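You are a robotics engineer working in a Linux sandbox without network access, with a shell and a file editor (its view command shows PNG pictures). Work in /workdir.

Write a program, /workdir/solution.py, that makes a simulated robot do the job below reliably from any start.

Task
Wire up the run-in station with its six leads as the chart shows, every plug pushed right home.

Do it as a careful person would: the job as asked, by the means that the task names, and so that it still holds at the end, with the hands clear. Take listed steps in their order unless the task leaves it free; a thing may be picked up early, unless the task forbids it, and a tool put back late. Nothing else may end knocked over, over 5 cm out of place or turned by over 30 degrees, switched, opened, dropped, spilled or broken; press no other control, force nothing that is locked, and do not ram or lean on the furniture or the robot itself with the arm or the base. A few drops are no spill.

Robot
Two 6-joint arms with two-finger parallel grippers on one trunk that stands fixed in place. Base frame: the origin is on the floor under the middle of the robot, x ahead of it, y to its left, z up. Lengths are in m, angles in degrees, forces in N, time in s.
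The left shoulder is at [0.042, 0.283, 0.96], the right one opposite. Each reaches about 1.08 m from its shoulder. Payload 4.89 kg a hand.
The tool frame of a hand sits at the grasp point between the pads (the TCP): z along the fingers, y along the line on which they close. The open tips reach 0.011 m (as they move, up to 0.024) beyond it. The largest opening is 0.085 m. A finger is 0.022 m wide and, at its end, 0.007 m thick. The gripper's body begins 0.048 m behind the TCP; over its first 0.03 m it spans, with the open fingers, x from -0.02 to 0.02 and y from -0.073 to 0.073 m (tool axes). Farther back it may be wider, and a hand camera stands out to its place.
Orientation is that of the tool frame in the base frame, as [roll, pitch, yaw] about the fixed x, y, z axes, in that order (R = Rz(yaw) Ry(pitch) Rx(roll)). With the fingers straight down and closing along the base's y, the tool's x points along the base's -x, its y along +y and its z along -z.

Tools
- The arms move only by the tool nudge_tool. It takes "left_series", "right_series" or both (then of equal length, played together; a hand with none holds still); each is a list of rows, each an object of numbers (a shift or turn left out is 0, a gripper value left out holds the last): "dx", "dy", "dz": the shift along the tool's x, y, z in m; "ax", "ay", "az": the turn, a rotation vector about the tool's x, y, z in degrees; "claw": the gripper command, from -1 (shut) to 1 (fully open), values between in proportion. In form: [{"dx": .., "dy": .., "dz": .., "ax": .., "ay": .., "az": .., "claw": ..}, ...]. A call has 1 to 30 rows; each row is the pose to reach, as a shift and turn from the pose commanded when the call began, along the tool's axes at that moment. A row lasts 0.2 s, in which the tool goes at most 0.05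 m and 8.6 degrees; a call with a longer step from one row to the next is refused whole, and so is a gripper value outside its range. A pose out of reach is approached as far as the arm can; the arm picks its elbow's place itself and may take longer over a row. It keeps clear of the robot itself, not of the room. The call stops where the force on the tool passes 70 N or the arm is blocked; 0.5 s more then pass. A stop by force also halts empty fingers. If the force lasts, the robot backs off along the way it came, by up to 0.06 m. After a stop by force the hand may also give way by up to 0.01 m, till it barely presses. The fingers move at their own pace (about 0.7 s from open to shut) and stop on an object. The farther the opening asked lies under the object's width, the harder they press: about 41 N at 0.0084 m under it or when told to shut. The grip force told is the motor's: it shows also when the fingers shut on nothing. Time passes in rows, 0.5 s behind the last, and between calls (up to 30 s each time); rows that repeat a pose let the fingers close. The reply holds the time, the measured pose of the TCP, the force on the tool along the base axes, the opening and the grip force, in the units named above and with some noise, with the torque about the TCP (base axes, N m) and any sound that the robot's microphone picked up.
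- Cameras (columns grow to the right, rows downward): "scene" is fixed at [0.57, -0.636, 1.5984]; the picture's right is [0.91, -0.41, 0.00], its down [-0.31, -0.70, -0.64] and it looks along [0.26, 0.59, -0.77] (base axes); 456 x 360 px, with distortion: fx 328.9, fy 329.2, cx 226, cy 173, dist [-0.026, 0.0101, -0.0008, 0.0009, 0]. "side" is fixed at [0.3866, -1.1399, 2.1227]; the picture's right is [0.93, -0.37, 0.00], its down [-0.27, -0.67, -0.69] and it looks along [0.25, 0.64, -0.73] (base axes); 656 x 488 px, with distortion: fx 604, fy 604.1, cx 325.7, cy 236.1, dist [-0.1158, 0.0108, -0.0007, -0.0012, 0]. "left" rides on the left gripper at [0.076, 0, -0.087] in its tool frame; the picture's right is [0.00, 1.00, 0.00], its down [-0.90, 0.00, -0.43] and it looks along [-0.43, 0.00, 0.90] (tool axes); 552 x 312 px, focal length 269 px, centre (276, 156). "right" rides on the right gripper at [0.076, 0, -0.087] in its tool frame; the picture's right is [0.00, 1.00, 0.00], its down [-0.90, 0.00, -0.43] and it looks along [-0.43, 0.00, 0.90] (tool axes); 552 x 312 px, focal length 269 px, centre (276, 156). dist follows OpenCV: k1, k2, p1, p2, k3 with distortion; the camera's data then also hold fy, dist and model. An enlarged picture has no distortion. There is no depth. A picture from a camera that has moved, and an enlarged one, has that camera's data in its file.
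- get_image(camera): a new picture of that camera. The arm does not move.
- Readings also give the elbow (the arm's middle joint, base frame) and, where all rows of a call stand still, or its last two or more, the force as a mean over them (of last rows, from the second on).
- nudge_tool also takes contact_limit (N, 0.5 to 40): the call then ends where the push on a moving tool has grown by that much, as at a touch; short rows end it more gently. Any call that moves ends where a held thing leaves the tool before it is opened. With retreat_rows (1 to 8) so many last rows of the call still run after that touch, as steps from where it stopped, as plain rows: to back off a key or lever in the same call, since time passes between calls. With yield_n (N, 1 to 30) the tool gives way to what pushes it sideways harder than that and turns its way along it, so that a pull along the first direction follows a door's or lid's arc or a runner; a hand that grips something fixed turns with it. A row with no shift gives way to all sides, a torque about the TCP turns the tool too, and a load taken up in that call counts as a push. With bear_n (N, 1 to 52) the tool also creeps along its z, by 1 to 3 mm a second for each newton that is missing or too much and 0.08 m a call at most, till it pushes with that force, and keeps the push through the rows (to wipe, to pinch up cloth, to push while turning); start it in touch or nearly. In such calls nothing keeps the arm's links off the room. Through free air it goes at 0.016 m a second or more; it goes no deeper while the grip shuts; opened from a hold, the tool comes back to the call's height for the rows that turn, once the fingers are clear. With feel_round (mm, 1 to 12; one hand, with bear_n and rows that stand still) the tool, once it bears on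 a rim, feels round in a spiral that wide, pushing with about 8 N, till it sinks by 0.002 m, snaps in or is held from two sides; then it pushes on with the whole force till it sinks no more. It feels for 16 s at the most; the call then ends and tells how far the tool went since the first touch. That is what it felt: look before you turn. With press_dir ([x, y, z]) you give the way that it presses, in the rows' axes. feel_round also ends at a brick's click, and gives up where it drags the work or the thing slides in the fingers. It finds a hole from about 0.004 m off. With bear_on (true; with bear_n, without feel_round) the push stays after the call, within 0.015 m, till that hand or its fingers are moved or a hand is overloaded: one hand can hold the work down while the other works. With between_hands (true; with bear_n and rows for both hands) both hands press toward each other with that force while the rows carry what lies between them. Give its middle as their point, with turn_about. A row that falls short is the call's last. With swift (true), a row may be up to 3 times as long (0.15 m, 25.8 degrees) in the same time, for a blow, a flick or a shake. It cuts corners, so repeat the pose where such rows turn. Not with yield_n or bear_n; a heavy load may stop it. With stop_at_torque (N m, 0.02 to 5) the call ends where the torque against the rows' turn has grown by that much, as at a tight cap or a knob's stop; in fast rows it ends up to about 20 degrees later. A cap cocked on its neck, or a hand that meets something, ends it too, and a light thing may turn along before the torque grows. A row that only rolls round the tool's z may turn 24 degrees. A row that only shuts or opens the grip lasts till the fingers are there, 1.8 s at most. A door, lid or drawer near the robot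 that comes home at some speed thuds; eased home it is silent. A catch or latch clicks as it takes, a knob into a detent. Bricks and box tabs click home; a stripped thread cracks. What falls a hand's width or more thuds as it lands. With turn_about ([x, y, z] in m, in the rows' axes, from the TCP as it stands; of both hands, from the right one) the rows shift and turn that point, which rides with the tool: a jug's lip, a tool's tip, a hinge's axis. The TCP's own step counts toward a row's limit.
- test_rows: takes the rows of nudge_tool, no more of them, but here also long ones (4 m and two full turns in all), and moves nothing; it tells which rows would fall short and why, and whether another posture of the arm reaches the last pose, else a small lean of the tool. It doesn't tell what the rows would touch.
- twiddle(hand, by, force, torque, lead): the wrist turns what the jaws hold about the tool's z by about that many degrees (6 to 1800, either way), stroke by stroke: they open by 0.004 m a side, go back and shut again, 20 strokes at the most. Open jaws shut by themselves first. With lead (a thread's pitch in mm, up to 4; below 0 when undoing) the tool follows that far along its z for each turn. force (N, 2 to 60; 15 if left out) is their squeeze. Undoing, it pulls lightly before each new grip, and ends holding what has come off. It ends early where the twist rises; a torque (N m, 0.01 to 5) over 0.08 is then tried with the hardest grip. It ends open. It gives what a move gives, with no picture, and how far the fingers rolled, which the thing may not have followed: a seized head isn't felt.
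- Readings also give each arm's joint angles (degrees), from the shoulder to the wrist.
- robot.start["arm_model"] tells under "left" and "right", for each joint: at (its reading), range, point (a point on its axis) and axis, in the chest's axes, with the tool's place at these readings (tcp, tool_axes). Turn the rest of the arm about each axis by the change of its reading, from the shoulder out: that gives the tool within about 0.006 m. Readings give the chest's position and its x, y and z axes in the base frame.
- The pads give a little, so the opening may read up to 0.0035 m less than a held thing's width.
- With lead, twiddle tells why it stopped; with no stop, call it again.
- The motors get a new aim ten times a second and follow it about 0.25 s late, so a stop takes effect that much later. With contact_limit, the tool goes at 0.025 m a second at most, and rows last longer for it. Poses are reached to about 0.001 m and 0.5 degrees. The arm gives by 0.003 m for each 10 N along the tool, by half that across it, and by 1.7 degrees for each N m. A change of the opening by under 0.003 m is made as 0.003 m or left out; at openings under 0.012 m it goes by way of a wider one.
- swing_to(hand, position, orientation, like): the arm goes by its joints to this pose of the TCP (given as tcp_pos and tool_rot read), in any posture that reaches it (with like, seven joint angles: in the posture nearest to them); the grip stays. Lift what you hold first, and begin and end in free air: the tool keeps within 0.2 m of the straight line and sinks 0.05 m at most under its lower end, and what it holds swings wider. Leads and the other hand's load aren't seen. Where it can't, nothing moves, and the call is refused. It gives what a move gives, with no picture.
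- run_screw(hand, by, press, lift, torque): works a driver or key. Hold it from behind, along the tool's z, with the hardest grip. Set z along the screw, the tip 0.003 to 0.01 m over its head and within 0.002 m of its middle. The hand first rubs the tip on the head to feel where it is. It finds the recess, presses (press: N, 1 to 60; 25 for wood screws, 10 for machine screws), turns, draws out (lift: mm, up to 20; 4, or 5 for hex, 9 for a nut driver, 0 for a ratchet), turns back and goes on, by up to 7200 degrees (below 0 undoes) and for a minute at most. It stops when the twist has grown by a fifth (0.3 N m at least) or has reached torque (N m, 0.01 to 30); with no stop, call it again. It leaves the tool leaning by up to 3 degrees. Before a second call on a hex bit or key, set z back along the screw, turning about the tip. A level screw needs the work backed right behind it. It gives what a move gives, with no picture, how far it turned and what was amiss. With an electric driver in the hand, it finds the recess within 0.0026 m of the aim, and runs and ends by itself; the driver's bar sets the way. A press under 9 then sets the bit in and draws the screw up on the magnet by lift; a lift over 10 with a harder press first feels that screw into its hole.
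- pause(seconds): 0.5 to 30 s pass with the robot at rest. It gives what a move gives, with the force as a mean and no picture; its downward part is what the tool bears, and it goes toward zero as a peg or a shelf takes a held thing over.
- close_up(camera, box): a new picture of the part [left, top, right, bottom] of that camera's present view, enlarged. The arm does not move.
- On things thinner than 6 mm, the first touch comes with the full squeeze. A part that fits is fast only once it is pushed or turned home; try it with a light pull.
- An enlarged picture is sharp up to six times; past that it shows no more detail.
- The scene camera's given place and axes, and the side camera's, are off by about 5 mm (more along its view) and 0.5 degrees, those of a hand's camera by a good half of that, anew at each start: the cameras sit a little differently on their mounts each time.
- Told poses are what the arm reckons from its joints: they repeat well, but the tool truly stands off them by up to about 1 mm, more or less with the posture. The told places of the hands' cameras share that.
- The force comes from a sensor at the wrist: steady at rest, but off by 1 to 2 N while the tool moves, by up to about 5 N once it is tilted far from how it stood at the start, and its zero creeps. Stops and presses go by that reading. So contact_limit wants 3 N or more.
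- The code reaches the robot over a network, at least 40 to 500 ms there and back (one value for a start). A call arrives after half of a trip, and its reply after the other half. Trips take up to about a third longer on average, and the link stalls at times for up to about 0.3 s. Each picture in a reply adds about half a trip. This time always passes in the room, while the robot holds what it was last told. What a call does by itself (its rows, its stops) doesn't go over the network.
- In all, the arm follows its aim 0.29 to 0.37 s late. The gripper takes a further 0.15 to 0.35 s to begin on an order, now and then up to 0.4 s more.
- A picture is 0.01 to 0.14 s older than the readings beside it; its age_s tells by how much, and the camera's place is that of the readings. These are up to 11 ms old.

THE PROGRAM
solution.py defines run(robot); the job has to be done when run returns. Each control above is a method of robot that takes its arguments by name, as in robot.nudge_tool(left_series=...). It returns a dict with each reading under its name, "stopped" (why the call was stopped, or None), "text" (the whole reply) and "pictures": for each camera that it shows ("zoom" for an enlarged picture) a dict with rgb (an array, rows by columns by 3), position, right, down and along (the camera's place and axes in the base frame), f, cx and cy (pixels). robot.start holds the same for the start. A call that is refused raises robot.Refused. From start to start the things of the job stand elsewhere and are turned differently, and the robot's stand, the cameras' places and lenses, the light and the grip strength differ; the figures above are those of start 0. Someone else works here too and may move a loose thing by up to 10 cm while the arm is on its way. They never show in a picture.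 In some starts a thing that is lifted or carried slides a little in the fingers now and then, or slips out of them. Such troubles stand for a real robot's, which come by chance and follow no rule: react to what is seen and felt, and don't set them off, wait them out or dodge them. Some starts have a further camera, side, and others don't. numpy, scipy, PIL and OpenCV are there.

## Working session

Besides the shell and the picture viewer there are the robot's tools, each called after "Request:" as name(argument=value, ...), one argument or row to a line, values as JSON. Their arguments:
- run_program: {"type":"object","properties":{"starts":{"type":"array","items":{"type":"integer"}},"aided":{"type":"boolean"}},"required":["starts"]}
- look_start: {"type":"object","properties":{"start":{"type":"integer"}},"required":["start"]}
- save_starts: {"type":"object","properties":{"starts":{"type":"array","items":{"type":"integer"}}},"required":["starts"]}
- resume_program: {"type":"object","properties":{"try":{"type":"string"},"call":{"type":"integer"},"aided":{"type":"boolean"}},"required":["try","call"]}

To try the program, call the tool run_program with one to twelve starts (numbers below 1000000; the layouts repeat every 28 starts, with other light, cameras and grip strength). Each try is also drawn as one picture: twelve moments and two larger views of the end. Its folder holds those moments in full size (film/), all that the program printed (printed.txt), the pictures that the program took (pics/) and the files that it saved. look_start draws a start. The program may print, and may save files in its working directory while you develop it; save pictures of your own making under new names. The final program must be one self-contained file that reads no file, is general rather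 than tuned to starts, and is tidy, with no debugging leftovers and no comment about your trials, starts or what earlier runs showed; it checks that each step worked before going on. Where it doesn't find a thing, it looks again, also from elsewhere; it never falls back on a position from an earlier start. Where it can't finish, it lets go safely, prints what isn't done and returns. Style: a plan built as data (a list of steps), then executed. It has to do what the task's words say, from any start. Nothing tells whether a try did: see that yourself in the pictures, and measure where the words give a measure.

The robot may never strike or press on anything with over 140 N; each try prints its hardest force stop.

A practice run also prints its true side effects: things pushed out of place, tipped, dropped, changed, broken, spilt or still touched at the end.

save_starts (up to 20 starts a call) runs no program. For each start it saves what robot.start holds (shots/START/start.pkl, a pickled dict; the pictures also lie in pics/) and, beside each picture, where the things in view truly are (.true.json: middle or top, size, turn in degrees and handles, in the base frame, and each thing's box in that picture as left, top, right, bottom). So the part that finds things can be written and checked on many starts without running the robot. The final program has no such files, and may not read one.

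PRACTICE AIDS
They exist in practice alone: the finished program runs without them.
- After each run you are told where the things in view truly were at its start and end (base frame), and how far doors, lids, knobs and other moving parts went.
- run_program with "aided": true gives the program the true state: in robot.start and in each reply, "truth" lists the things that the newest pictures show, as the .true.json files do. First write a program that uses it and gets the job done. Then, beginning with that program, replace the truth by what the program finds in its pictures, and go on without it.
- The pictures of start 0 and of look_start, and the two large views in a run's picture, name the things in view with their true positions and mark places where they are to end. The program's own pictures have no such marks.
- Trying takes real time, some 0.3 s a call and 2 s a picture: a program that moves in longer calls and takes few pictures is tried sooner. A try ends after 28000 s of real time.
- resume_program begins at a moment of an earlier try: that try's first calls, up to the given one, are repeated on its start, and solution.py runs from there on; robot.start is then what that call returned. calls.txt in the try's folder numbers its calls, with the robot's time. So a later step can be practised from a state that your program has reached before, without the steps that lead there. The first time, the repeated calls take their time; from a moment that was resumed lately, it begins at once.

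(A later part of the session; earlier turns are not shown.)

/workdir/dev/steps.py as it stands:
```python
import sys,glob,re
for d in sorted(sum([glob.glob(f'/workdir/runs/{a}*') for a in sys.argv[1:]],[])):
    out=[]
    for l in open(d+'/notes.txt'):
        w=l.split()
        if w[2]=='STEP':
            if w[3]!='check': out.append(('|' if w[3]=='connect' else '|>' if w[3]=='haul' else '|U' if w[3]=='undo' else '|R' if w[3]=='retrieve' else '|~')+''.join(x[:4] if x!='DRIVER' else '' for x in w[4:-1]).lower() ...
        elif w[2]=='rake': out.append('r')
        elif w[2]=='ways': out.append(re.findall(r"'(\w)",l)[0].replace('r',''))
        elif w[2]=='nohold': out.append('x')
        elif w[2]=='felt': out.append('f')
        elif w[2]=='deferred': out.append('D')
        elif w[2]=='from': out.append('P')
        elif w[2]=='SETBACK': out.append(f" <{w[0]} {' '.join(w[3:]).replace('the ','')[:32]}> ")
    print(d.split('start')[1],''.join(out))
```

Request:
run_program(
  starts=[196,198,199,200,201,202,203,204,205,206,210,211],
)

```text
start 196: the program ran to its end; ended at 1453 s after 704 calls; force stops 1, the hardest at 70 N; side effects: none; picture: runs/034_start196/film.png
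truly, at the start (base frame, m): black station lead middle [0.689, 0.108, 0.743]; black lead plug middle [0.699, 0.373, 0.746], turned -2.0 degrees; black lead plug middle [0.678, -0.157, 0.746], turned 178.0 degrees; white station lead middle [0.78, 0.182, 0.742]; white lead plug middle [0.812, 0.446, 0.744], turned -7.0 degrees; white lead plug middle [0.747, -0.081, 0.744], turned 173.0 degrees; blue station lead middle [0.851, -0.172, 0.743]; blue lead plug middle [0.847, 0.094, 0.745], turned 1.0 degrees; blue lead plug middle [0.855, -0.437, 0.745], turned -179.0 degrees; red station lead middle [0.825, 0.058, 0.743]; red lead plug middle [0.859, 0.322, 0.745], turned -7.0 degrees; red lead plug middle [0.795, -0.206, 0.745], turned 173.0 degrees; green station lead middle [0.87, -0.087, 0.743]; green lead plug middle [0.862, 0.181, 0.745], turned 1.0 degrees; green lead plug middle [0.876, -0.354, 0.745], turned -179.0 degrees; yellow station lead middle [0.726, -0.096, 0.743]
truly, at the end (base frame, m): black station lead middle [0.752, 0.187, 0.756]; black lead plug middle [0.874, 0.335, 0.774], turned -90.0 degrees; black lead plug middle [0.874, 0.045, 0.774], turned -90.0 degrees; white station lead middle [0.749, 0.136, 0.754]; white lead plug middle [0.874, 0.235, 0.774], turned -91.0 degrees; white lead plug middle [0.874, 0.007, 0.774], turned -90.0 degrees; blue station lead middle [0.769, -0.17, 0.756]; blue lead plug middle [0.874, -0.031, 0.774], turned -90.0 degrees; blue lead plug middle [0.874, -0.233, 0.774], turned -89.0 degrees; red station lead middle [0.77, 0.084, 0.755]; red lead plug middle [0.874, 0.133, 0.774], turned -90.0 degrees; red lead plug middle [0.874, -0.069, 0.774], turned -90.0 degrees; green station lead middle [0.769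, -0.246, 0.754]; green lead plug middle [0.877, -0.107, 0.774], turned 90.0 degrees; green lead plug middle [0.877, -0.33, 0.774], turned 90.0 degrees; yellow station lead middle [0.752, -0.282, 0.754]
All twelve plugs are home.
t 1454 snaps 12 {'rake': 4, 'move aside': 9, 'brushed': 3}

start 198: the program ran to its end; ended at 1942 s after 877 calls; force stops 0; side effects: none; picture: runs/034_start198/film.png
truly, at the start (base frame, m): black station lead middle [0.571, -0.418, 0.743]; black lead plug middle [0.772, -0.246, 0.746], turned -52.0 degrees; black lead plug middle [0.366, -0.585, 0.746], turned 126.0 degrees; white station lead middle [0.684, -0.324, 0.743]; white lead plug middle [0.903, -0.175, 0.744], turned -56.0 degrees; white lead plug middle [0.454, -0.454, 0.744], turned 116.0 degrees; blue station lead middle [0.527, -0.641, 0.743]; blue lead plug middle [0.71, -0.45, 0.745], turned -49.0 degrees; blue lead plug middle [0.332, -0.821, 0.745], turned 131.0 degrees; red station lead middle [0.62, -0.464, 0.743]; red lead plug middle [0.823, -0.293, 0.745], turned -50.0 degrees; red lead plug middle [0.418, -0.636, 0.745], turned 130.0 degrees; green station lead middle [0.444, -0.684, 0.743]; green lead plug middle [0.653, -0.518, 0.746], turned -55.0 degrees; green lead plug middle [0.243, -0.861, 0.745], turned 129.0 degrees; yellow station lead middle [0.54, -0.493, 0.743]
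truly, at the end (base frame, m): black station lead middle [0.699, -0.295, 0.755]; black lead plug middle [0.89, -0.275, 0.774], turned -135.0 degrees; black lead plug middle [0.685, -0.479, 0.773], turned -136.0 degrees; white station lead middle [0.644, -0.338, 0.755]; white lead plug middle [0.82, -0.346, 0.774], turned -135.0 degrees; white lead plug middle [0.659, -0.507, 0.774], turned -135.0 degrees; blue station lead middle [0.452, -0.547, 0.754]; blue lead plug middle [0.632, -0.534, 0.774], turned -134.0 degrees; blue lead plug middle [0.489, -0.677, 0.774], turned -135.0 degrees; red station lead middle [0.605, -0.405, 0.755]; red lead plug middle [0.748, -0.418, 0.774], turned -136.0 degrees; red lead plug middle [0.605, -0.561, 0.773], turned -135.0 degrees; green station lead middle [0.39, -0.609, 0.756]; green lead plug middle [0.58, -0.589, 0.774], turned -135.0 degrees; green lead plug middle [0.422, -0.747, 0.774], turned -134.0 degrees; yellow station lead middle [0.361, -0.636, 0.755]
All twelve plugs are home.
t 1941 snaps 12 {'rake': 7, 'move aside': 13, 'felt': 1, 'brushed': 2, 'deferred': 1}

start 199: the program ran to its end; ended at 2017 s after 882 calls; force stops 0; side effects: run green lead a on the floor; run green lead b on the floor; picture: runs/034_start199/film.png
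truly, at the start (base frame, m): black station lead middle [0.694, -0.068, 0.744]; black lead plug middle [0.659, 0.194, 0.746], turned 7.0 degrees; black lead plug middle [0.737, -0.329, 0.746], turned -174.0 degrees; white station lead middle [0.683, -0.047, 0.743]; white lead plug middle [0.7, 0.216, 0.744], turned -1.0 degrees; white lead plug middle [0.691, -0.307, 0.744], turned -168.0 degrees; blue station lead middle [0.759, -0.188, 0.743]; blue lead plug middle [0.739, 0.074, 0.746], turned 17.0 degrees; blue lead plug middle [0.75, -0.453, 0.745], turned 179.0 degrees; red station lead middle [0.777, 0.073, 0.743]; red lead plug middle [0.806, 0.337, 0.745], turned -6.0 degrees; red lead plug middle [0.745, -0.19, 0.745], turned 173.0 degrees; green station lead middle [0.784, -0.114, 0.745]; green lead plug middle [0.711, 0.136, 0.748], turned 35.0 degrees; green lead plug middle [0.8, -0.38, 0.745], turned -179.0 degrees; yellow station lead middle [0.685, -0.189, 0.744]
truly, at the end (base frame, m): black station lead middle [0.702, 0.136, 0.755]; black lead plug middle [0.824, 0.285, 0.773], turned -90.0 degrees; black lead plug middle [0.824, -0.005, 0.774], turned -90.0 degrees; white station lead middle [0.698, 0.085, 0.755]; white lead plug middle [0.824, 0.185, 0.774], turned -91.0 degrees; white lead plug middle [0.824, -0.043, 0.774], turned -90.0 degrees; blue station lead middle [0.708, -0.217, 0.756]; blue lead plug middle [0.824, -0.081, 0.774], turned -90.0 degrees; blue lead plug middle [0.824, -0.283, 0.774], turned -90.0 degrees; red station lead middle [0.704, -0.036, 0.753]; red lead plug middle [0.824, 0.083, 0.774], turned -90.0 degrees; red lead plug middle [0.824, -0.12, 0.774], turned -89.0 degrees; green station lead middle [0.558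, -0.407, 0.003]; green lead plug middle [0.612, -0.613, 0.006], turned -28.0 degrees; green lead plug middle [0.336, -0.333, 0.006], turned -79.0 degrees; yellow station lead middle [0.701, -0.333, 0.755]
Not done: the green lead is not home in DRIVER LAMP.
Not done: the green lead is not home in LAMP.
t 2017 snaps 10 {'rake': 1, 'move aside': 15, 'brushed': 2, 'deferred': 1}

start 200: the program ran to its end; ended at 1507 s after 675 calls; force stops 0; side effects: none; picture: runs/034_start200/film.png
truly, at the start (base frame, m): black station lead middle [0.628, 0.044, 0.743]; black lead plug middle [0.623, 0.309, 0.746], turned 1.0 degrees; black lead plug middle [0.63, -0.221, 0.746], turned -179.0 degrees; white station lead middle [0.783, 0.071, 0.743]; white lead plug middle [0.759, 0.335, 0.744], turned 6.0 degrees; white lead plug middle [0.797, -0.194, 0.747], turned -177.0 degrees; blue station lead middle [0.773, -0.198, 0.743]; blue lead plug middle [0.758, 0.066, 0.745], turned 8.0 degrees; blue lead plug middle [0.771, -0.464, 0.745], turned 179.0 degrees; red station lead middle [0.807, -0.103, 0.743]; red lead plug middle [0.825, 0.161, 0.745], turned -4.0 degrees; red lead plug middle [0.755, -0.362, 0.746], turned 163.0 degrees; green station lead middle [0.8, -0.242, 0.744]; green lead plug middle [0.724, 0.008, 0.745], turned 33.0 degrees; green lead plug middle [0.812, -0.508, 0.745], turned 179.0 degrees; yellow station lead middle [0.699, -0.262, 0.743]
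truly, at the end (base frame, m): black station lead middle [0.701, 0.141, 0.758]; black lead plug middle [0.824, 0.285, 0.774], turned -90.0 degrees; black lead plug middle [0.824, -0.005, 0.774], turned -90.0 degrees; white station lead middle [0.698, 0.089, 0.753]; white lead plug middle [0.824, 0.185, 0.774], turned -90.0 degrees; white lead plug middle [0.824, -0.043, 0.774], turned -91.0 degrees; blue station lead middle [0.692, -0.183, 0.755]; blue lead plug middle [0.824, -0.081, 0.774], turned -90.0 degrees; blue lead plug middle [0.824, -0.283, 0.774], turned -90.0 degrees; red station lead middle [0.692, -0.02, 0.754]; red lead plug middle [0.824, 0.083, 0.774], turned -90.0 degrees; red lead plug middle [0.824, -0.119, 0.774], turned -90.0 degrees; green station lead middle [0.699, -0.292, 0.754]; green lead plug middle [0.827, -0.157, 0.774], turned -90.0 degrees; green lead plug middle [0.827, -0.38, 0.774], turned -90.0 degrees; yellow station lead middle [0.701, -0.333, 0.757]
All twelve plugs are home.
t 1507 snaps 12 {'rake': 2, 'move aside': 10, 'brushed': 1, 'deferred': 1}

start 201: the program ran to its end; ended at 1764 s after 848 calls; force stops 0; side effects: none; picture: runs/034_start201/film.png
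truly, at the start (base frame, m): black station lead middle [0.672, 0.036, 0.743]; black lead plug middle [0.665, 0.301, 0.746], turned 2.0 degrees; black lead plug middle [0.685, -0.229, 0.746], turned -178.0 degrees; white station lead middle [0.699, 0.181, 0.743]; white lead plug middle [0.7, 0.447, 0.744], turned -3.0 degrees; white lead plug middle [0.721, -0.082, 0.745], turned -171.0 degrees; blue station lead middle [0.814, -0.161, 0.743]; blue lead plug middle [0.827, 0.104, 0.745], turned -2.0 degrees; blue lead plug middle [0.809, -0.427, 0.745], turned 179.0 degrees; red station lead middle [0.787, 0.069, 0.746]; red lead plug middle [0.765, 0.333, 0.745], turned 6.0 degrees; red lead plug middle [0.822, -0.191, 0.747], turned -160.0 degrees; green station lead middle [0.803, -0.226, 0.758]; green lead plug middle [0.894, -0.017, 0.811], turned 124.0 degrees; green lead plug middle [0.788, -0.487, 0.745], turned 177.0 degrees; yellow station lead middle [0.71, -0.061, 0.743]
truly, at the end (base frame, m): black station lead middle [0.702, 0.237, 0.756]; black lead plug middle [0.824, 0.385, 0.774], turned -90.0 degrees; black lead plug middle [0.824, 0.095, 0.774], turned -90.0 degrees; white station lead middle [0.696, 0.176, 0.755]; white lead plug middle [0.824, 0.285, 0.773], turned -90.0 degrees; white lead plug middle [0.824, 0.057, 0.774], turned -90.0 degrees; blue station lead middle [0.692, -0.084, 0.754]; blue lead plug middle [0.824, 0.019, 0.774], turned -90.0 degrees; blue lead plug middle [0.824, -0.183, 0.774], turned -90.0 degrees; red station lead middle [0.699, 0.081, 0.757]; red lead plug middle [0.824, 0.183, 0.774], turned -91.0 degrees; red lead plug middle [0.824, -0.019, 0.774], turned -90.0 degrees; green station lead middle [0.7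, -0.194, 0.753]; green lead plug middle [0.827, -0.057, 0.774], turned -90.0 degrees; green lead plug middle [0.827, -0.28, 0.774], turned -90.0 degrees; yellow station lead middle [0.701, -0.235, 0.757]
All twelve plugs are home.
t 1764 snaps 12 {'move aside': 16, 'brushed': 1, 'deferred': 1, 'SETBACK': 1}

start 202: the program ran to its end; ended at 2603 s after 1264 calls; force stops 1, the hardest at 70 N; side effects: none; picture: runs/034_start202/film.png
truly, at the start (base frame, m): black station lead middle [0.632, 0.268, 0.743]; black lead plug middle [0.64, 0.533, 0.746], turned -2.0 degrees; black lead plug middle [0.623, 0.003, 0.746], turned 178.0 degrees; white station lead middle [0.71, 0.128, 0.742]; white lead plug middle [0.654, 0.378, 0.744], turned -9.0 degrees; white lead plug middle [0.745, -0.127, 0.744], turned 173.0 degrees; blue station lead middle [0.784, -0.057, 0.743]; blue lead plug middle [0.824, 0.205, 0.746], turned -15.0 degrees; blue lead plug middle [0.761, -0.321, 0.745], turned 172.0 degrees; red station lead middle [0.81, 0.261, 0.743]; red lead plug middle [0.801, 0.526, 0.745], turned 2.0 degrees; red lead plug middle [0.819, -0.004, 0.745], turned -178.0 degrees; green station lead middle [0.785, -0.132, 0.747]; green lead plug middle [0.829, 0.13, 0.745], turned 0.0 degrees; green lead plug middle [0.73, -0.393, 0.745], turned 171.0 degrees; yellow station lead middle [0.683, 0.057, 0.744]
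truly, at the end (base frame, m): black station lead middle [0.703, 0.34, 0.754]; black lead plug middle [0.824, 0.485, 0.774], turned -90.0 degrees; black lead plug middle [0.824, 0.195, 0.774], turned -90.0 degrees; white station lead middle [0.694, 0.266, 0.757]; white lead plug middle [0.824, 0.385, 0.774], turned -90.0 degrees; white lead plug middle [0.824, 0.157, 0.774], turned -90.0 degrees; blue station lead middle [0.704, -0.013, 0.756]; blue lead plug middle [0.824, 0.119, 0.774], turned -90.0 degrees; blue lead plug middle [0.824, -0.083, 0.774], turned -90.0 degrees; red station lead middle [0.702, 0.197, 0.752]; red lead plug middle [0.824, 0.283, 0.774], turned -91.0 degrees; red lead plug middle [0.824, 0.081, 0.773], turned -89.0 degrees; green station lead middle [0.705, -0.099, 0.754]; green lead plug middle [0.827, 0.043, 0.774], turned -90.0 degrees; green lead plug middle [0.827, -0.18, 0.774], turned -90.0 degrees; yellow station lead middle [0.702, -0.132, 0.756]
All twelve plugs are home.
t 2603 snaps 13 {'rake': 1, 'move aside': 26, 'brushed': 2, 'deferred': 3, 'SETBACK': 5}

start 203: the program ran to its end; ended at 1482 s after 747 calls; force stops 0; side effects: none; picture: runs/034_start203/film.png
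truly, at the start (base frame, m): black station lead middle [0.693, 0.231, 0.743]; black lead plug middle [0.745, 0.491, 0.746], turned -9.0 degrees; black lead plug middle [0.64, -0.029, 0.746], turned 169.0 degrees; white station lead middle [0.749, 0.183, 0.743]; white lead plug middle [0.701, 0.443, 0.744], turned 6.0 degrees; white lead plug middle [0.815, -0.074, 0.744], turned -169.0 degrees; blue station lead middle [0.765, -0.103, 0.743]; blue lead plug middle [0.8, 0.16, 0.745], turned -10.0 degrees; blue lead plug middle [0.74, -0.367, 0.745], turned 175.0 degrees; red station lead middle [0.734, 0.052, 0.743]; red lead plug middle [0.704, 0.315, 0.748], turned 9.0 degrees; red lead plug middle [0.74, -0.213, 0.747], turned 179.0 degrees; green station lead middle [0.749, -0.015, 0.744]; green lead plug middle [0.779, 0.248, 0.745], turned 0.0 degrees; green lead plug middle [0.722, -0.278, 0.745], turned -174.0 degrees; yellow station lead middle [0.671, -0.182, 0.744]
truly, at the end (base frame, m): black station lead middle [0.702, 0.242, 0.754]; black lead plug middle [0.824, 0.385, 0.774], turned -90.0 degrees; black lead plug middle [0.824, 0.095, 0.774], turned -90.0 degrees; white station lead middle [0.716, 0.19, 0.756]; white lead plug middle [0.824, 0.285, 0.774], turned -90.0 degrees; white lead plug middle [0.824, 0.057, 0.774], turned -89.0 degrees; blue station lead middle [0.706, -0.113, 0.756]; blue lead plug middle [0.824, 0.019, 0.774], turned -90.0 degrees; blue lead plug middle [0.824, -0.183, 0.774], turned -90.0 degrees; red station lead middle [0.705, 0.11, 0.753]; red lead plug middle [0.824, 0.183, 0.774], turned -91.0 degrees; red lead plug middle [0.824, -0.02, 0.773], turned -89.0 degrees; green station lead middle [0.7, -0.189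, 0.755]; green lead plug middle [0.827, -0.057, 0.774], turned -90.0 degrees; green lead plug middle [0.827, -0.28, 0.774], turned -90.0 degrees; yellow station lead middle [0.701, -0.238, 0.757]
All twelve plugs are home.
t 1482 snaps 12 {'rake': 2, 'move aside': 10, 'brushed': 4}

start 204: the program ran to its end; ended at 1359 s after 653 calls; force stops 0; side effects: none; picture: runs/034_start204/film.png
truly, at the start (base frame, m): black station lead middle [0.632, 0.057, 0.743]; black lead plug middle [0.65, 0.32, 0.746], turned -4.0 degrees; black lead plug middle [0.611, -0.205, 0.746], turned -176.0 degrees; white station lead middle [0.726, -0.091, 0.742]; white lead plug middle [0.702, 0.173, 0.744], turned 5.0 degrees; white lead plug middle [0.75, -0.356, 0.744], turned -175.0 degrees; blue station lead middle [0.797, -0.283, 0.743]; blue lead plug middle [0.81, -0.019, 0.747], turned -7.0 degrees; blue lead plug middle [0.814, -0.547, 0.745], turned -176.0 degrees; red station lead middle [0.787, 0.042, 0.743]; red lead plug middle [0.749, 0.305, 0.745], turned 5.0 degrees; red lead plug middle [0.813, -0.219, 0.747], turned 173.0 degrees; green station lead middle [0.826, -0.188, 0.743]; green lead plug middle [0.822, 0.08, 0.745], turned 1.0 degrees; green lead plug middle [0.828, -0.456, 0.745], turned -179.0 degrees; yellow station lead middle [0.63, -0.171, 0.744]
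truly, at the end (base frame, m): black station lead middle [0.702, 0.136, 0.756]; black lead plug middle [0.824, 0.285, 0.773], turned -90.0 degrees; black lead plug middle [0.824, -0.005, 0.774], turned -90.0 degrees; white station lead middle [0.698, 0.088, 0.755]; white lead plug middle [0.824, 0.185, 0.774], turned -90.0 degrees; white lead plug middle [0.824, -0.043, 0.774], turned -90.0 degrees; blue station lead middle [0.692, -0.182, 0.754]; blue lead plug middle [0.824, -0.081, 0.773], turned -91.0 degrees; blue lead plug middle [0.824, -0.283, 0.774], turned -90.0 degrees; red station lead middle [0.706, 0.008, 0.753]; red lead plug middle [0.824, 0.083, 0.774], turned -90.0 degrees; red lead plug middle [0.824, -0.119, 0.774], turned -90.0 degrees; green station lead middle [0.699, -0.29, 0.753]; green lead plug middle [0.827, -0.157, 0.774], turned -90.0 degrees; green lead plug middle [0.827, -0.38, 0.774], turned -90.0 degrees; yellow station lead middle [0.701, -0.338, 0.757]
All twelve plugs are home.
t 1359 snaps 12 {'rake': 3, 'move aside': 9}

start 205: the program ran to its end; ended at 1640 s after 736 calls; force stops 0; side effects: none; picture: runs/034_start205/film.png
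truly, at the start (base frame, m): black station lead middle [0.735, 0.032, 0.745]; black lead plug middle [0.842, 0.252, 0.75], turned -54.0 degrees; black lead plug middle [0.734, -0.226, 0.746], turned -177.0 degrees; white station lead middle [0.721, 0.11, 0.742]; white lead plug middle [0.695, 0.374, 0.744], turned 6.0 degrees; white lead plug middle [0.739, -0.155, 0.744], turned -172.0 degrees; blue station lead middle [0.838, -0.123, 0.743]; blue lead plug middle [0.861, 0.142, 0.748], turned -5.0 degrees; blue lead plug middle [0.819, -0.388, 0.745], turned 176.0 degrees; red station lead middle [0.856, 0.076, 0.743]; red lead plug middle [0.834, 0.341, 0.745], turned 4.0 degrees; red lead plug middle [0.876, -0.189, 0.745], turned -179.0 degrees; green station lead middle [0.835, -0.249, 0.744]; green lead plug middle [0.675, -0.07, 0.746], turned 72.0 degrees; green lead plug middle [0.885, -0.503, 0.746], turned -176.0 degrees; yellow station lead middle [0.701, -0.111, 0.743]
truly, at the end (base frame, m): black station lead middle [0.752, 0.242, 0.756]; black lead plug middle [0.874, 0.385, 0.774], turned 90.0 degrees; black lead plug middle [0.874, 0.095, 0.774], turned 90.0 degrees; white station lead middle [0.744, 0.171, 0.757]; white lead plug middle [0.874, 0.285, 0.774], turned -90.0 degrees; white lead plug middle [0.874, 0.057, 0.774], turned -90.0 degrees; blue station lead middle [0.755, -0.116, 0.757]; blue lead plug middle [0.874, 0.019, 0.774], turned -90.0 degrees; blue lead plug middle [0.874, -0.183, 0.774], turned -90.0 degrees; red station lead middle [0.75, 0.088, 0.751]; red lead plug middle [0.874, 0.183, 0.774], turned -90.0 degrees; red lead plug middle [0.874, -0.019, 0.774], turned -90.0 degrees; green station lead middle [0.759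, -0.193, 0.761]; green lead plug middle [0.877, -0.057, 0.774], turned 90.0 degrees; green lead plug middle [0.877, -0.28, 0.774], turned 90.0 degrees; yellow station lead middle [0.751, -0.234, 0.755]
All twelve plugs are home.
t 1640 snaps 12 {'move aside': 13, 'brushed': 1}

start 206: the program ran to its end; ended at 1737 s after 841 calls; force stops 0; side effects: none; picture: runs/034_start206/film.png
truly, at the start (base frame, m): black station lead middle [0.646, 0.153, 0.743]; black lead plug middle [0.656, 0.417, 0.746], turned -2.0 degrees; black lead plug middle [0.635, -0.112, 0.746], turned 178.0 degrees; white station lead middle [0.768, 0.134, 0.742]; white lead plug middle [0.718, 0.395, 0.744], turned 11.0 degrees; white lead plug middle [0.823, -0.125, 0.744], turned -170.0 degrees; blue station lead middle [0.784, -0.095, 0.744]; blue lead plug middle [0.819, 0.163, 0.745], turned -17.0 degrees; blue lead plug middle [0.819, -0.354, 0.746], turned -168.0 degrees; red station lead middle [0.774, 0.187, 0.743]; red lead plug middle [0.788, 0.45, 0.745], turned -5.0 degrees; red lead plug middle [0.745, -0.076, 0.745], turned 174.0 degrees; green station lead middle [0.801, -0.242, 0.743]; green lead plug middle [0.804, 0.024, 0.746], turned -1.0 degrees; green lead plug middle [0.803, -0.506, 0.746], turned -170.0 degrees; yellow station lead middle [0.684, -0.012, 0.743]
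truly, at the end (base frame, m): black station lead middle [0.701, 0.24, 0.757]; black lead plug middle [0.824, 0.385, 0.774], turned -90.0 degrees; black lead plug middle [0.823, 0.095, 0.773], turned -90.0 degrees; white station lead middle [0.699, 0.188, 0.753]; white lead plug middle [0.824, 0.285, 0.774], turned -90.0 degrees; white lead plug middle [0.824, 0.057, 0.774], turned -90.0 degrees; blue station lead middle [0.692, -0.087, 0.753]; blue lead plug middle [0.824, 0.019, 0.774], turned -90.0 degrees; blue lead plug middle [0.824, -0.183, 0.774], turned -90.0 degrees; red station lead middle [0.692, 0.082, 0.754]; red lead plug middle [0.824, 0.183, 0.774], turned -90.0 degrees; red lead plug middle [0.824, -0.019, 0.774], turned -90.0 degrees; green station lead middle [0.701, -0.197, 0.753]; green lead plug middle [0.827, -0.057, 0.774], turned -90.0 degrees; green lead plug middle [0.827, -0.28, 0.774], turned -90.0 degrees; yellow station lead middle [0.701, -0.233, 0.757]
All twelve plugs are home.
t 1737 snaps 12 {'rake': 2, 'move aside': 15, 'brushed': 1, 'deferred': 2, 'SETBACK': 1}

start 210: the program ran to its end; ended at 1685 s after 694 calls; force stops 1, the hardest at 70 N; side effects: none; picture: runs/034_start210/film.png
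truly, at the start (base frame, m): black station lead middle [0.741, -0.12, 0.743]; black lead plug middle [0.699, 0.142, 0.746], turned 9.0 degrees; black lead plug middle [0.781, -0.382, 0.746], turned -171.0 degrees; white station lead middle [0.845, -0.012, 0.761]; white lead plug middle [0.824, 0.246, 0.744], turned 1.0 degrees; white lead plug middle [0.935, -0.237, 0.811], turned -136.0 degrees; blue station lead middle [0.867, -0.242, 0.743]; blue lead plug middle [0.862, 0.023, 0.745], turned 2.0 degrees; blue lead plug middle [0.862, -0.508, 0.745], turned 177.0 degrees; red station lead middle [0.832, 0.004, 0.744]; red lead plug middle [0.871, 0.257, 0.745], turned 12.0 degrees; red lead plug middle [0.79, -0.252, 0.745], turned 174.0 degrees; green station lead middle [0.862, -0.345, 0.743]; green lead plug middle [0.875, -0.079, 0.745], turned 3.0 degrees; green lead plug middle [0.838, -0.611, 0.745], turned 178.0 degrees; yellow station lead middle [0.686, -0.235, 0.743]
truly, at the end (base frame, m): black station lead middle [0.752, 0.086, 0.757]; black lead plug middle [0.874, 0.235, 0.774], turned -90.0 degrees; black lead plug middle [0.874, -0.055, 0.774], turned -90.0 degrees; white station lead middle [0.749, 0.042, 0.753]; white lead plug middle [0.874, 0.135, 0.774], turned -91.0 degrees; white lead plug middle [0.874, -0.093, 0.774], turned -90.0 degrees; blue station lead middle [0.757, -0.265, 0.755]; blue lead plug middle [0.874, -0.131, 0.774], turned -90.0 degrees; blue lead plug middle [0.874, -0.333, 0.774], turned -90.0 degrees; red station lead middle [0.742, -0.072, 0.754]; red lead plug middle [0.874, 0.033, 0.774], turned -90.0 degrees; red lead plug middle [0.874, -0.169, 0.774], turned -89.0 degrees; green station lead middle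 [0.749, -0.329, 0.758]; green lead plug middle [0.877, -0.207, 0.774], turned 90.0 degrees; green lead plug middle [0.877, -0.43, 0.774], turned 90.0 degrees; yellow station lead middle [0.752, -0.383, 0.755]
All twelve plugs are home.
t 1685 snaps 12 {'rake': 4, 'move aside': 10, 'felt': 1}

start 211: the program ran to its end; ended at 2073 s after 1032 calls; force stops 0; side effects: none; picture: runs/034_start211/film.png
truly, at the start (base frame, m): black station lead middle [0.669, 0.173, 0.743]; black lead plug middle [0.661, 0.438, 0.746], turned 2.0 degrees; black lead plug middle [0.675, -0.091, 0.746], turned -178.0 degrees; white station lead middle [0.782, 0.04, 0.744]; white lead plug middle [0.84, 0.293, 0.744], turned 2.0 degrees; white lead plug middle [0.728, -0.215, 0.745], turned 167.0 degrees; blue station lead middle [0.858, -0.116, 0.743]; blue lead plug middle [0.869, 0.15, 0.745], turned -2.0 degrees; blue lead plug middle [0.847, -0.381, 0.745], turned 178.0 degrees; red station lead middle [0.821, 0.117, 0.744]; red lead plug middle [0.779, 0.379, 0.745], turned 7.0 degrees; red lead plug middle [0.83, -0.146, 0.745], turned 172.0 degrees; green station lead middle [0.752, -0.043, 0.743]; green lead plug middle [0.763, 0.225, 0.745], turned -2.0 degrees; green lead plug middle [0.748, -0.31, 0.745], turned 178.0 degrees; yellow station lead middle [0.795, -0.182, 0.743]
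truly, at the end (base frame, m): black station lead middle [0.752, 0.286, 0.756]; black lead plug middle [0.874, 0.435, 0.774], turned -90.0 degrees; black lead plug middle [0.874, 0.145, 0.774], turned -90.0 degrees; white station lead middle [0.748, 0.234, 0.755]; white lead plug middle [0.874, 0.335, 0.774], turned -90.0 degrees; white lead plug middle [0.874, 0.107, 0.774], turned -90.0 degrees; blue station lead middle [0.758, -0.064, 0.756]; blue lead plug middle [0.874, 0.069, 0.774], turned -90.0 degrees; blue lead plug middle [0.874, -0.133, 0.774], turned -90.0 degrees; red station lead middle [0.753, 0.143, 0.753]; red lead plug middle [0.874, 0.233, 0.774], turned -91.0 degrees; red lead plug middle [0.873, 0.03, 0.773], turned -88.0 degrees; green station lead middle [0.753, -0.15, 0.756]; green lead plug middle [0.877, -0.007, 0.774], turned -90.0 degrees; green lead plug middle [0.877, -0.23, 0.774], turned -90.0 degrees; yellow station lead middle [0.751, -0.18, 0.757]
All twelve plugs are home.
t 2073 snaps 12 {'rake': 2, 'move aside': 17, 'brushed': 7, 'deferred': 1, 'SETBACK': 3}
```

```bash
cd /workdir; python dev/steps.py 034
```

```text
196 |>netwb|>dockbrb|>lamprb|>poweunb|>readb|>dockarb|~out1*r|powe*|scan*|net*|lamp*b|out2*|out1*bxbxbxc|dockbb|lamp|netw|docka|read|poweun
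198 |>netwb|>lampb|>dockbrb|>poweunb|>readb|>dockac|~out1*rrr|~lamp*r|powe*|scan*|out2*bxbxcD|out2*cf|>netwb|~out1*rrb|net*b|lamp*|>dockbb|out1*b|dockb|lamp|netw|docka|read|poweun
199 |>netwb|>dockbb|>lamprb|>poweunb|>readb|>dockab|powe*bxb|scan*b|out2*D|out2*bcb|>netwb|>dockbb|net*b|out1*bxc|dockb|netw|docka|read|poweun
200 |>netwb|>dockbb|>lampbxb|>poweunb|>readb|>dockarrb|net*|lamp*b|powe*|scan*b|out2*D|out2*b|>dockbb|out1*|dockb|lamp|netw|docka|read|poweun
201 |~lamp*b|>netwb|>lampb|>dockbb|>poweunb|>readb|>dockab|~out1*b|~out2* <255 red plug is no longer where it w> |powe*|scan*b|out2*D|out2*bxb|>netwb|>lampb|>dockbb|net*b|lamp*b|out1*b|dockb|lamp|netw|docka|read|poweun
202 |>netwb|>lampb|>dockbb|>poweunb|>readb|>dockab|~out1*r|~lamp*|~out2*|powe*b|scan*D|out2*D|scan*c|out2*b <346 red lead slipped out of fingers> |out2*|>netwb <414 yellow lead slipped out of finge> |>netwb|>lampb|>dockbb|net*bxbxc|lamp*D|out1*b|lamp*|dockb|lamp|netw|docka|readnnxnnxb <867 white plug stays entangled> |poweun|readnnxbnnx <988 white plug stays entangled> |readbnnxcn <1090 white plug stays entangled> |Uscan*|>readb|scan*|read
203 |>netwb|>lampb|>dockbb|>readb|>dockab|>poweunb|~out1*r|net*|lamp*b|powe*|scan*b|out2*|>dockbb|~out1*bxbxrbx|out1*|dockb|lamp|netw|dockab|read|poweun
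204 |>netwb|>dockbb|>lamprb|>poweunb|>readb|>dockab|~out1*c|~lamp*r|~out2*r|powe*|scan*|out2*b|>netwb|net*|lamp*|out1*|dockb|lamp|netw|docka|read|poweun
205 |>netwb|>dockbb|>lampb|>readb|>dockab|>poweunb|powe*b|scan*|out2*b|net*b|lamp*|>dockbb|out1*b|dockb|lamp|netw|dockab|read|poweunb
206 |>netwb|>lampb|>dockbrb|>poweunb|>readb|>dockab|net*|powe*|scan*D|out2*D|scan*bxrcbb <369 white plug stays entangled> |>lampb|>dockbb|>readb|lamp*|out1*b|out2*|scan*|dockbb|lamp|netw|docka|read|poweunb
210 |~scan*b|>netwb|>lampb|>dockbrb|>poweunb|>readb|>dockab|~out1*rr|~lamp*r|powe*b|scan*b|lamp*b|net*|out1*|out2*f|dockb|lamp|netw|docka|read|poweun
211 |>netwb|>lampb|>dockbb|>poweunb|>dockab|>read <145 white plug is no longer where it> |>readbxb|~out1*rr|powe*|scan*D|out2*b|scan*bxbxbb|>netwb|>lampb|net*bxbxbxcc <629 yellow plug stays entangled> |>netwb|~out1*b <685 blue lead could not be carried a> |lamp*|out1*bxb|net*|dockb|lamp|netw|dockab|read|poweun
```

```bash
cd /workdir; ls; ls runs | tail -20; wc -l src/*; cat build.sh
```

```text
build.sh
dev
mont.py
pics
runs
shots
solution.py
src
start0
view
026_start195
027_start170
028_start170
029_start170
030_start170
031_start170
032_start173
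033_start173
034_start196
034_start198
034_start199
034_start200
034_start201
034_start202
034_start203
034_start204
034_start205
034_start206
034_start210
034_start211
  275 src/1_model.py
  189 src/2_station.py
  249 src/3_plugs.py
  194 src/4_hands.py
   59 src/5_setup.py
  228 src/6_leads.py
  542 src/7_moves.py
  227 src/8_plan.py
 1963 total
#!/bin/sh
cd /workdir && cat src/*.py dev/hook.py "$@" > solution.py && python -m py_compile solution.py && rm -rf __pycache__
```

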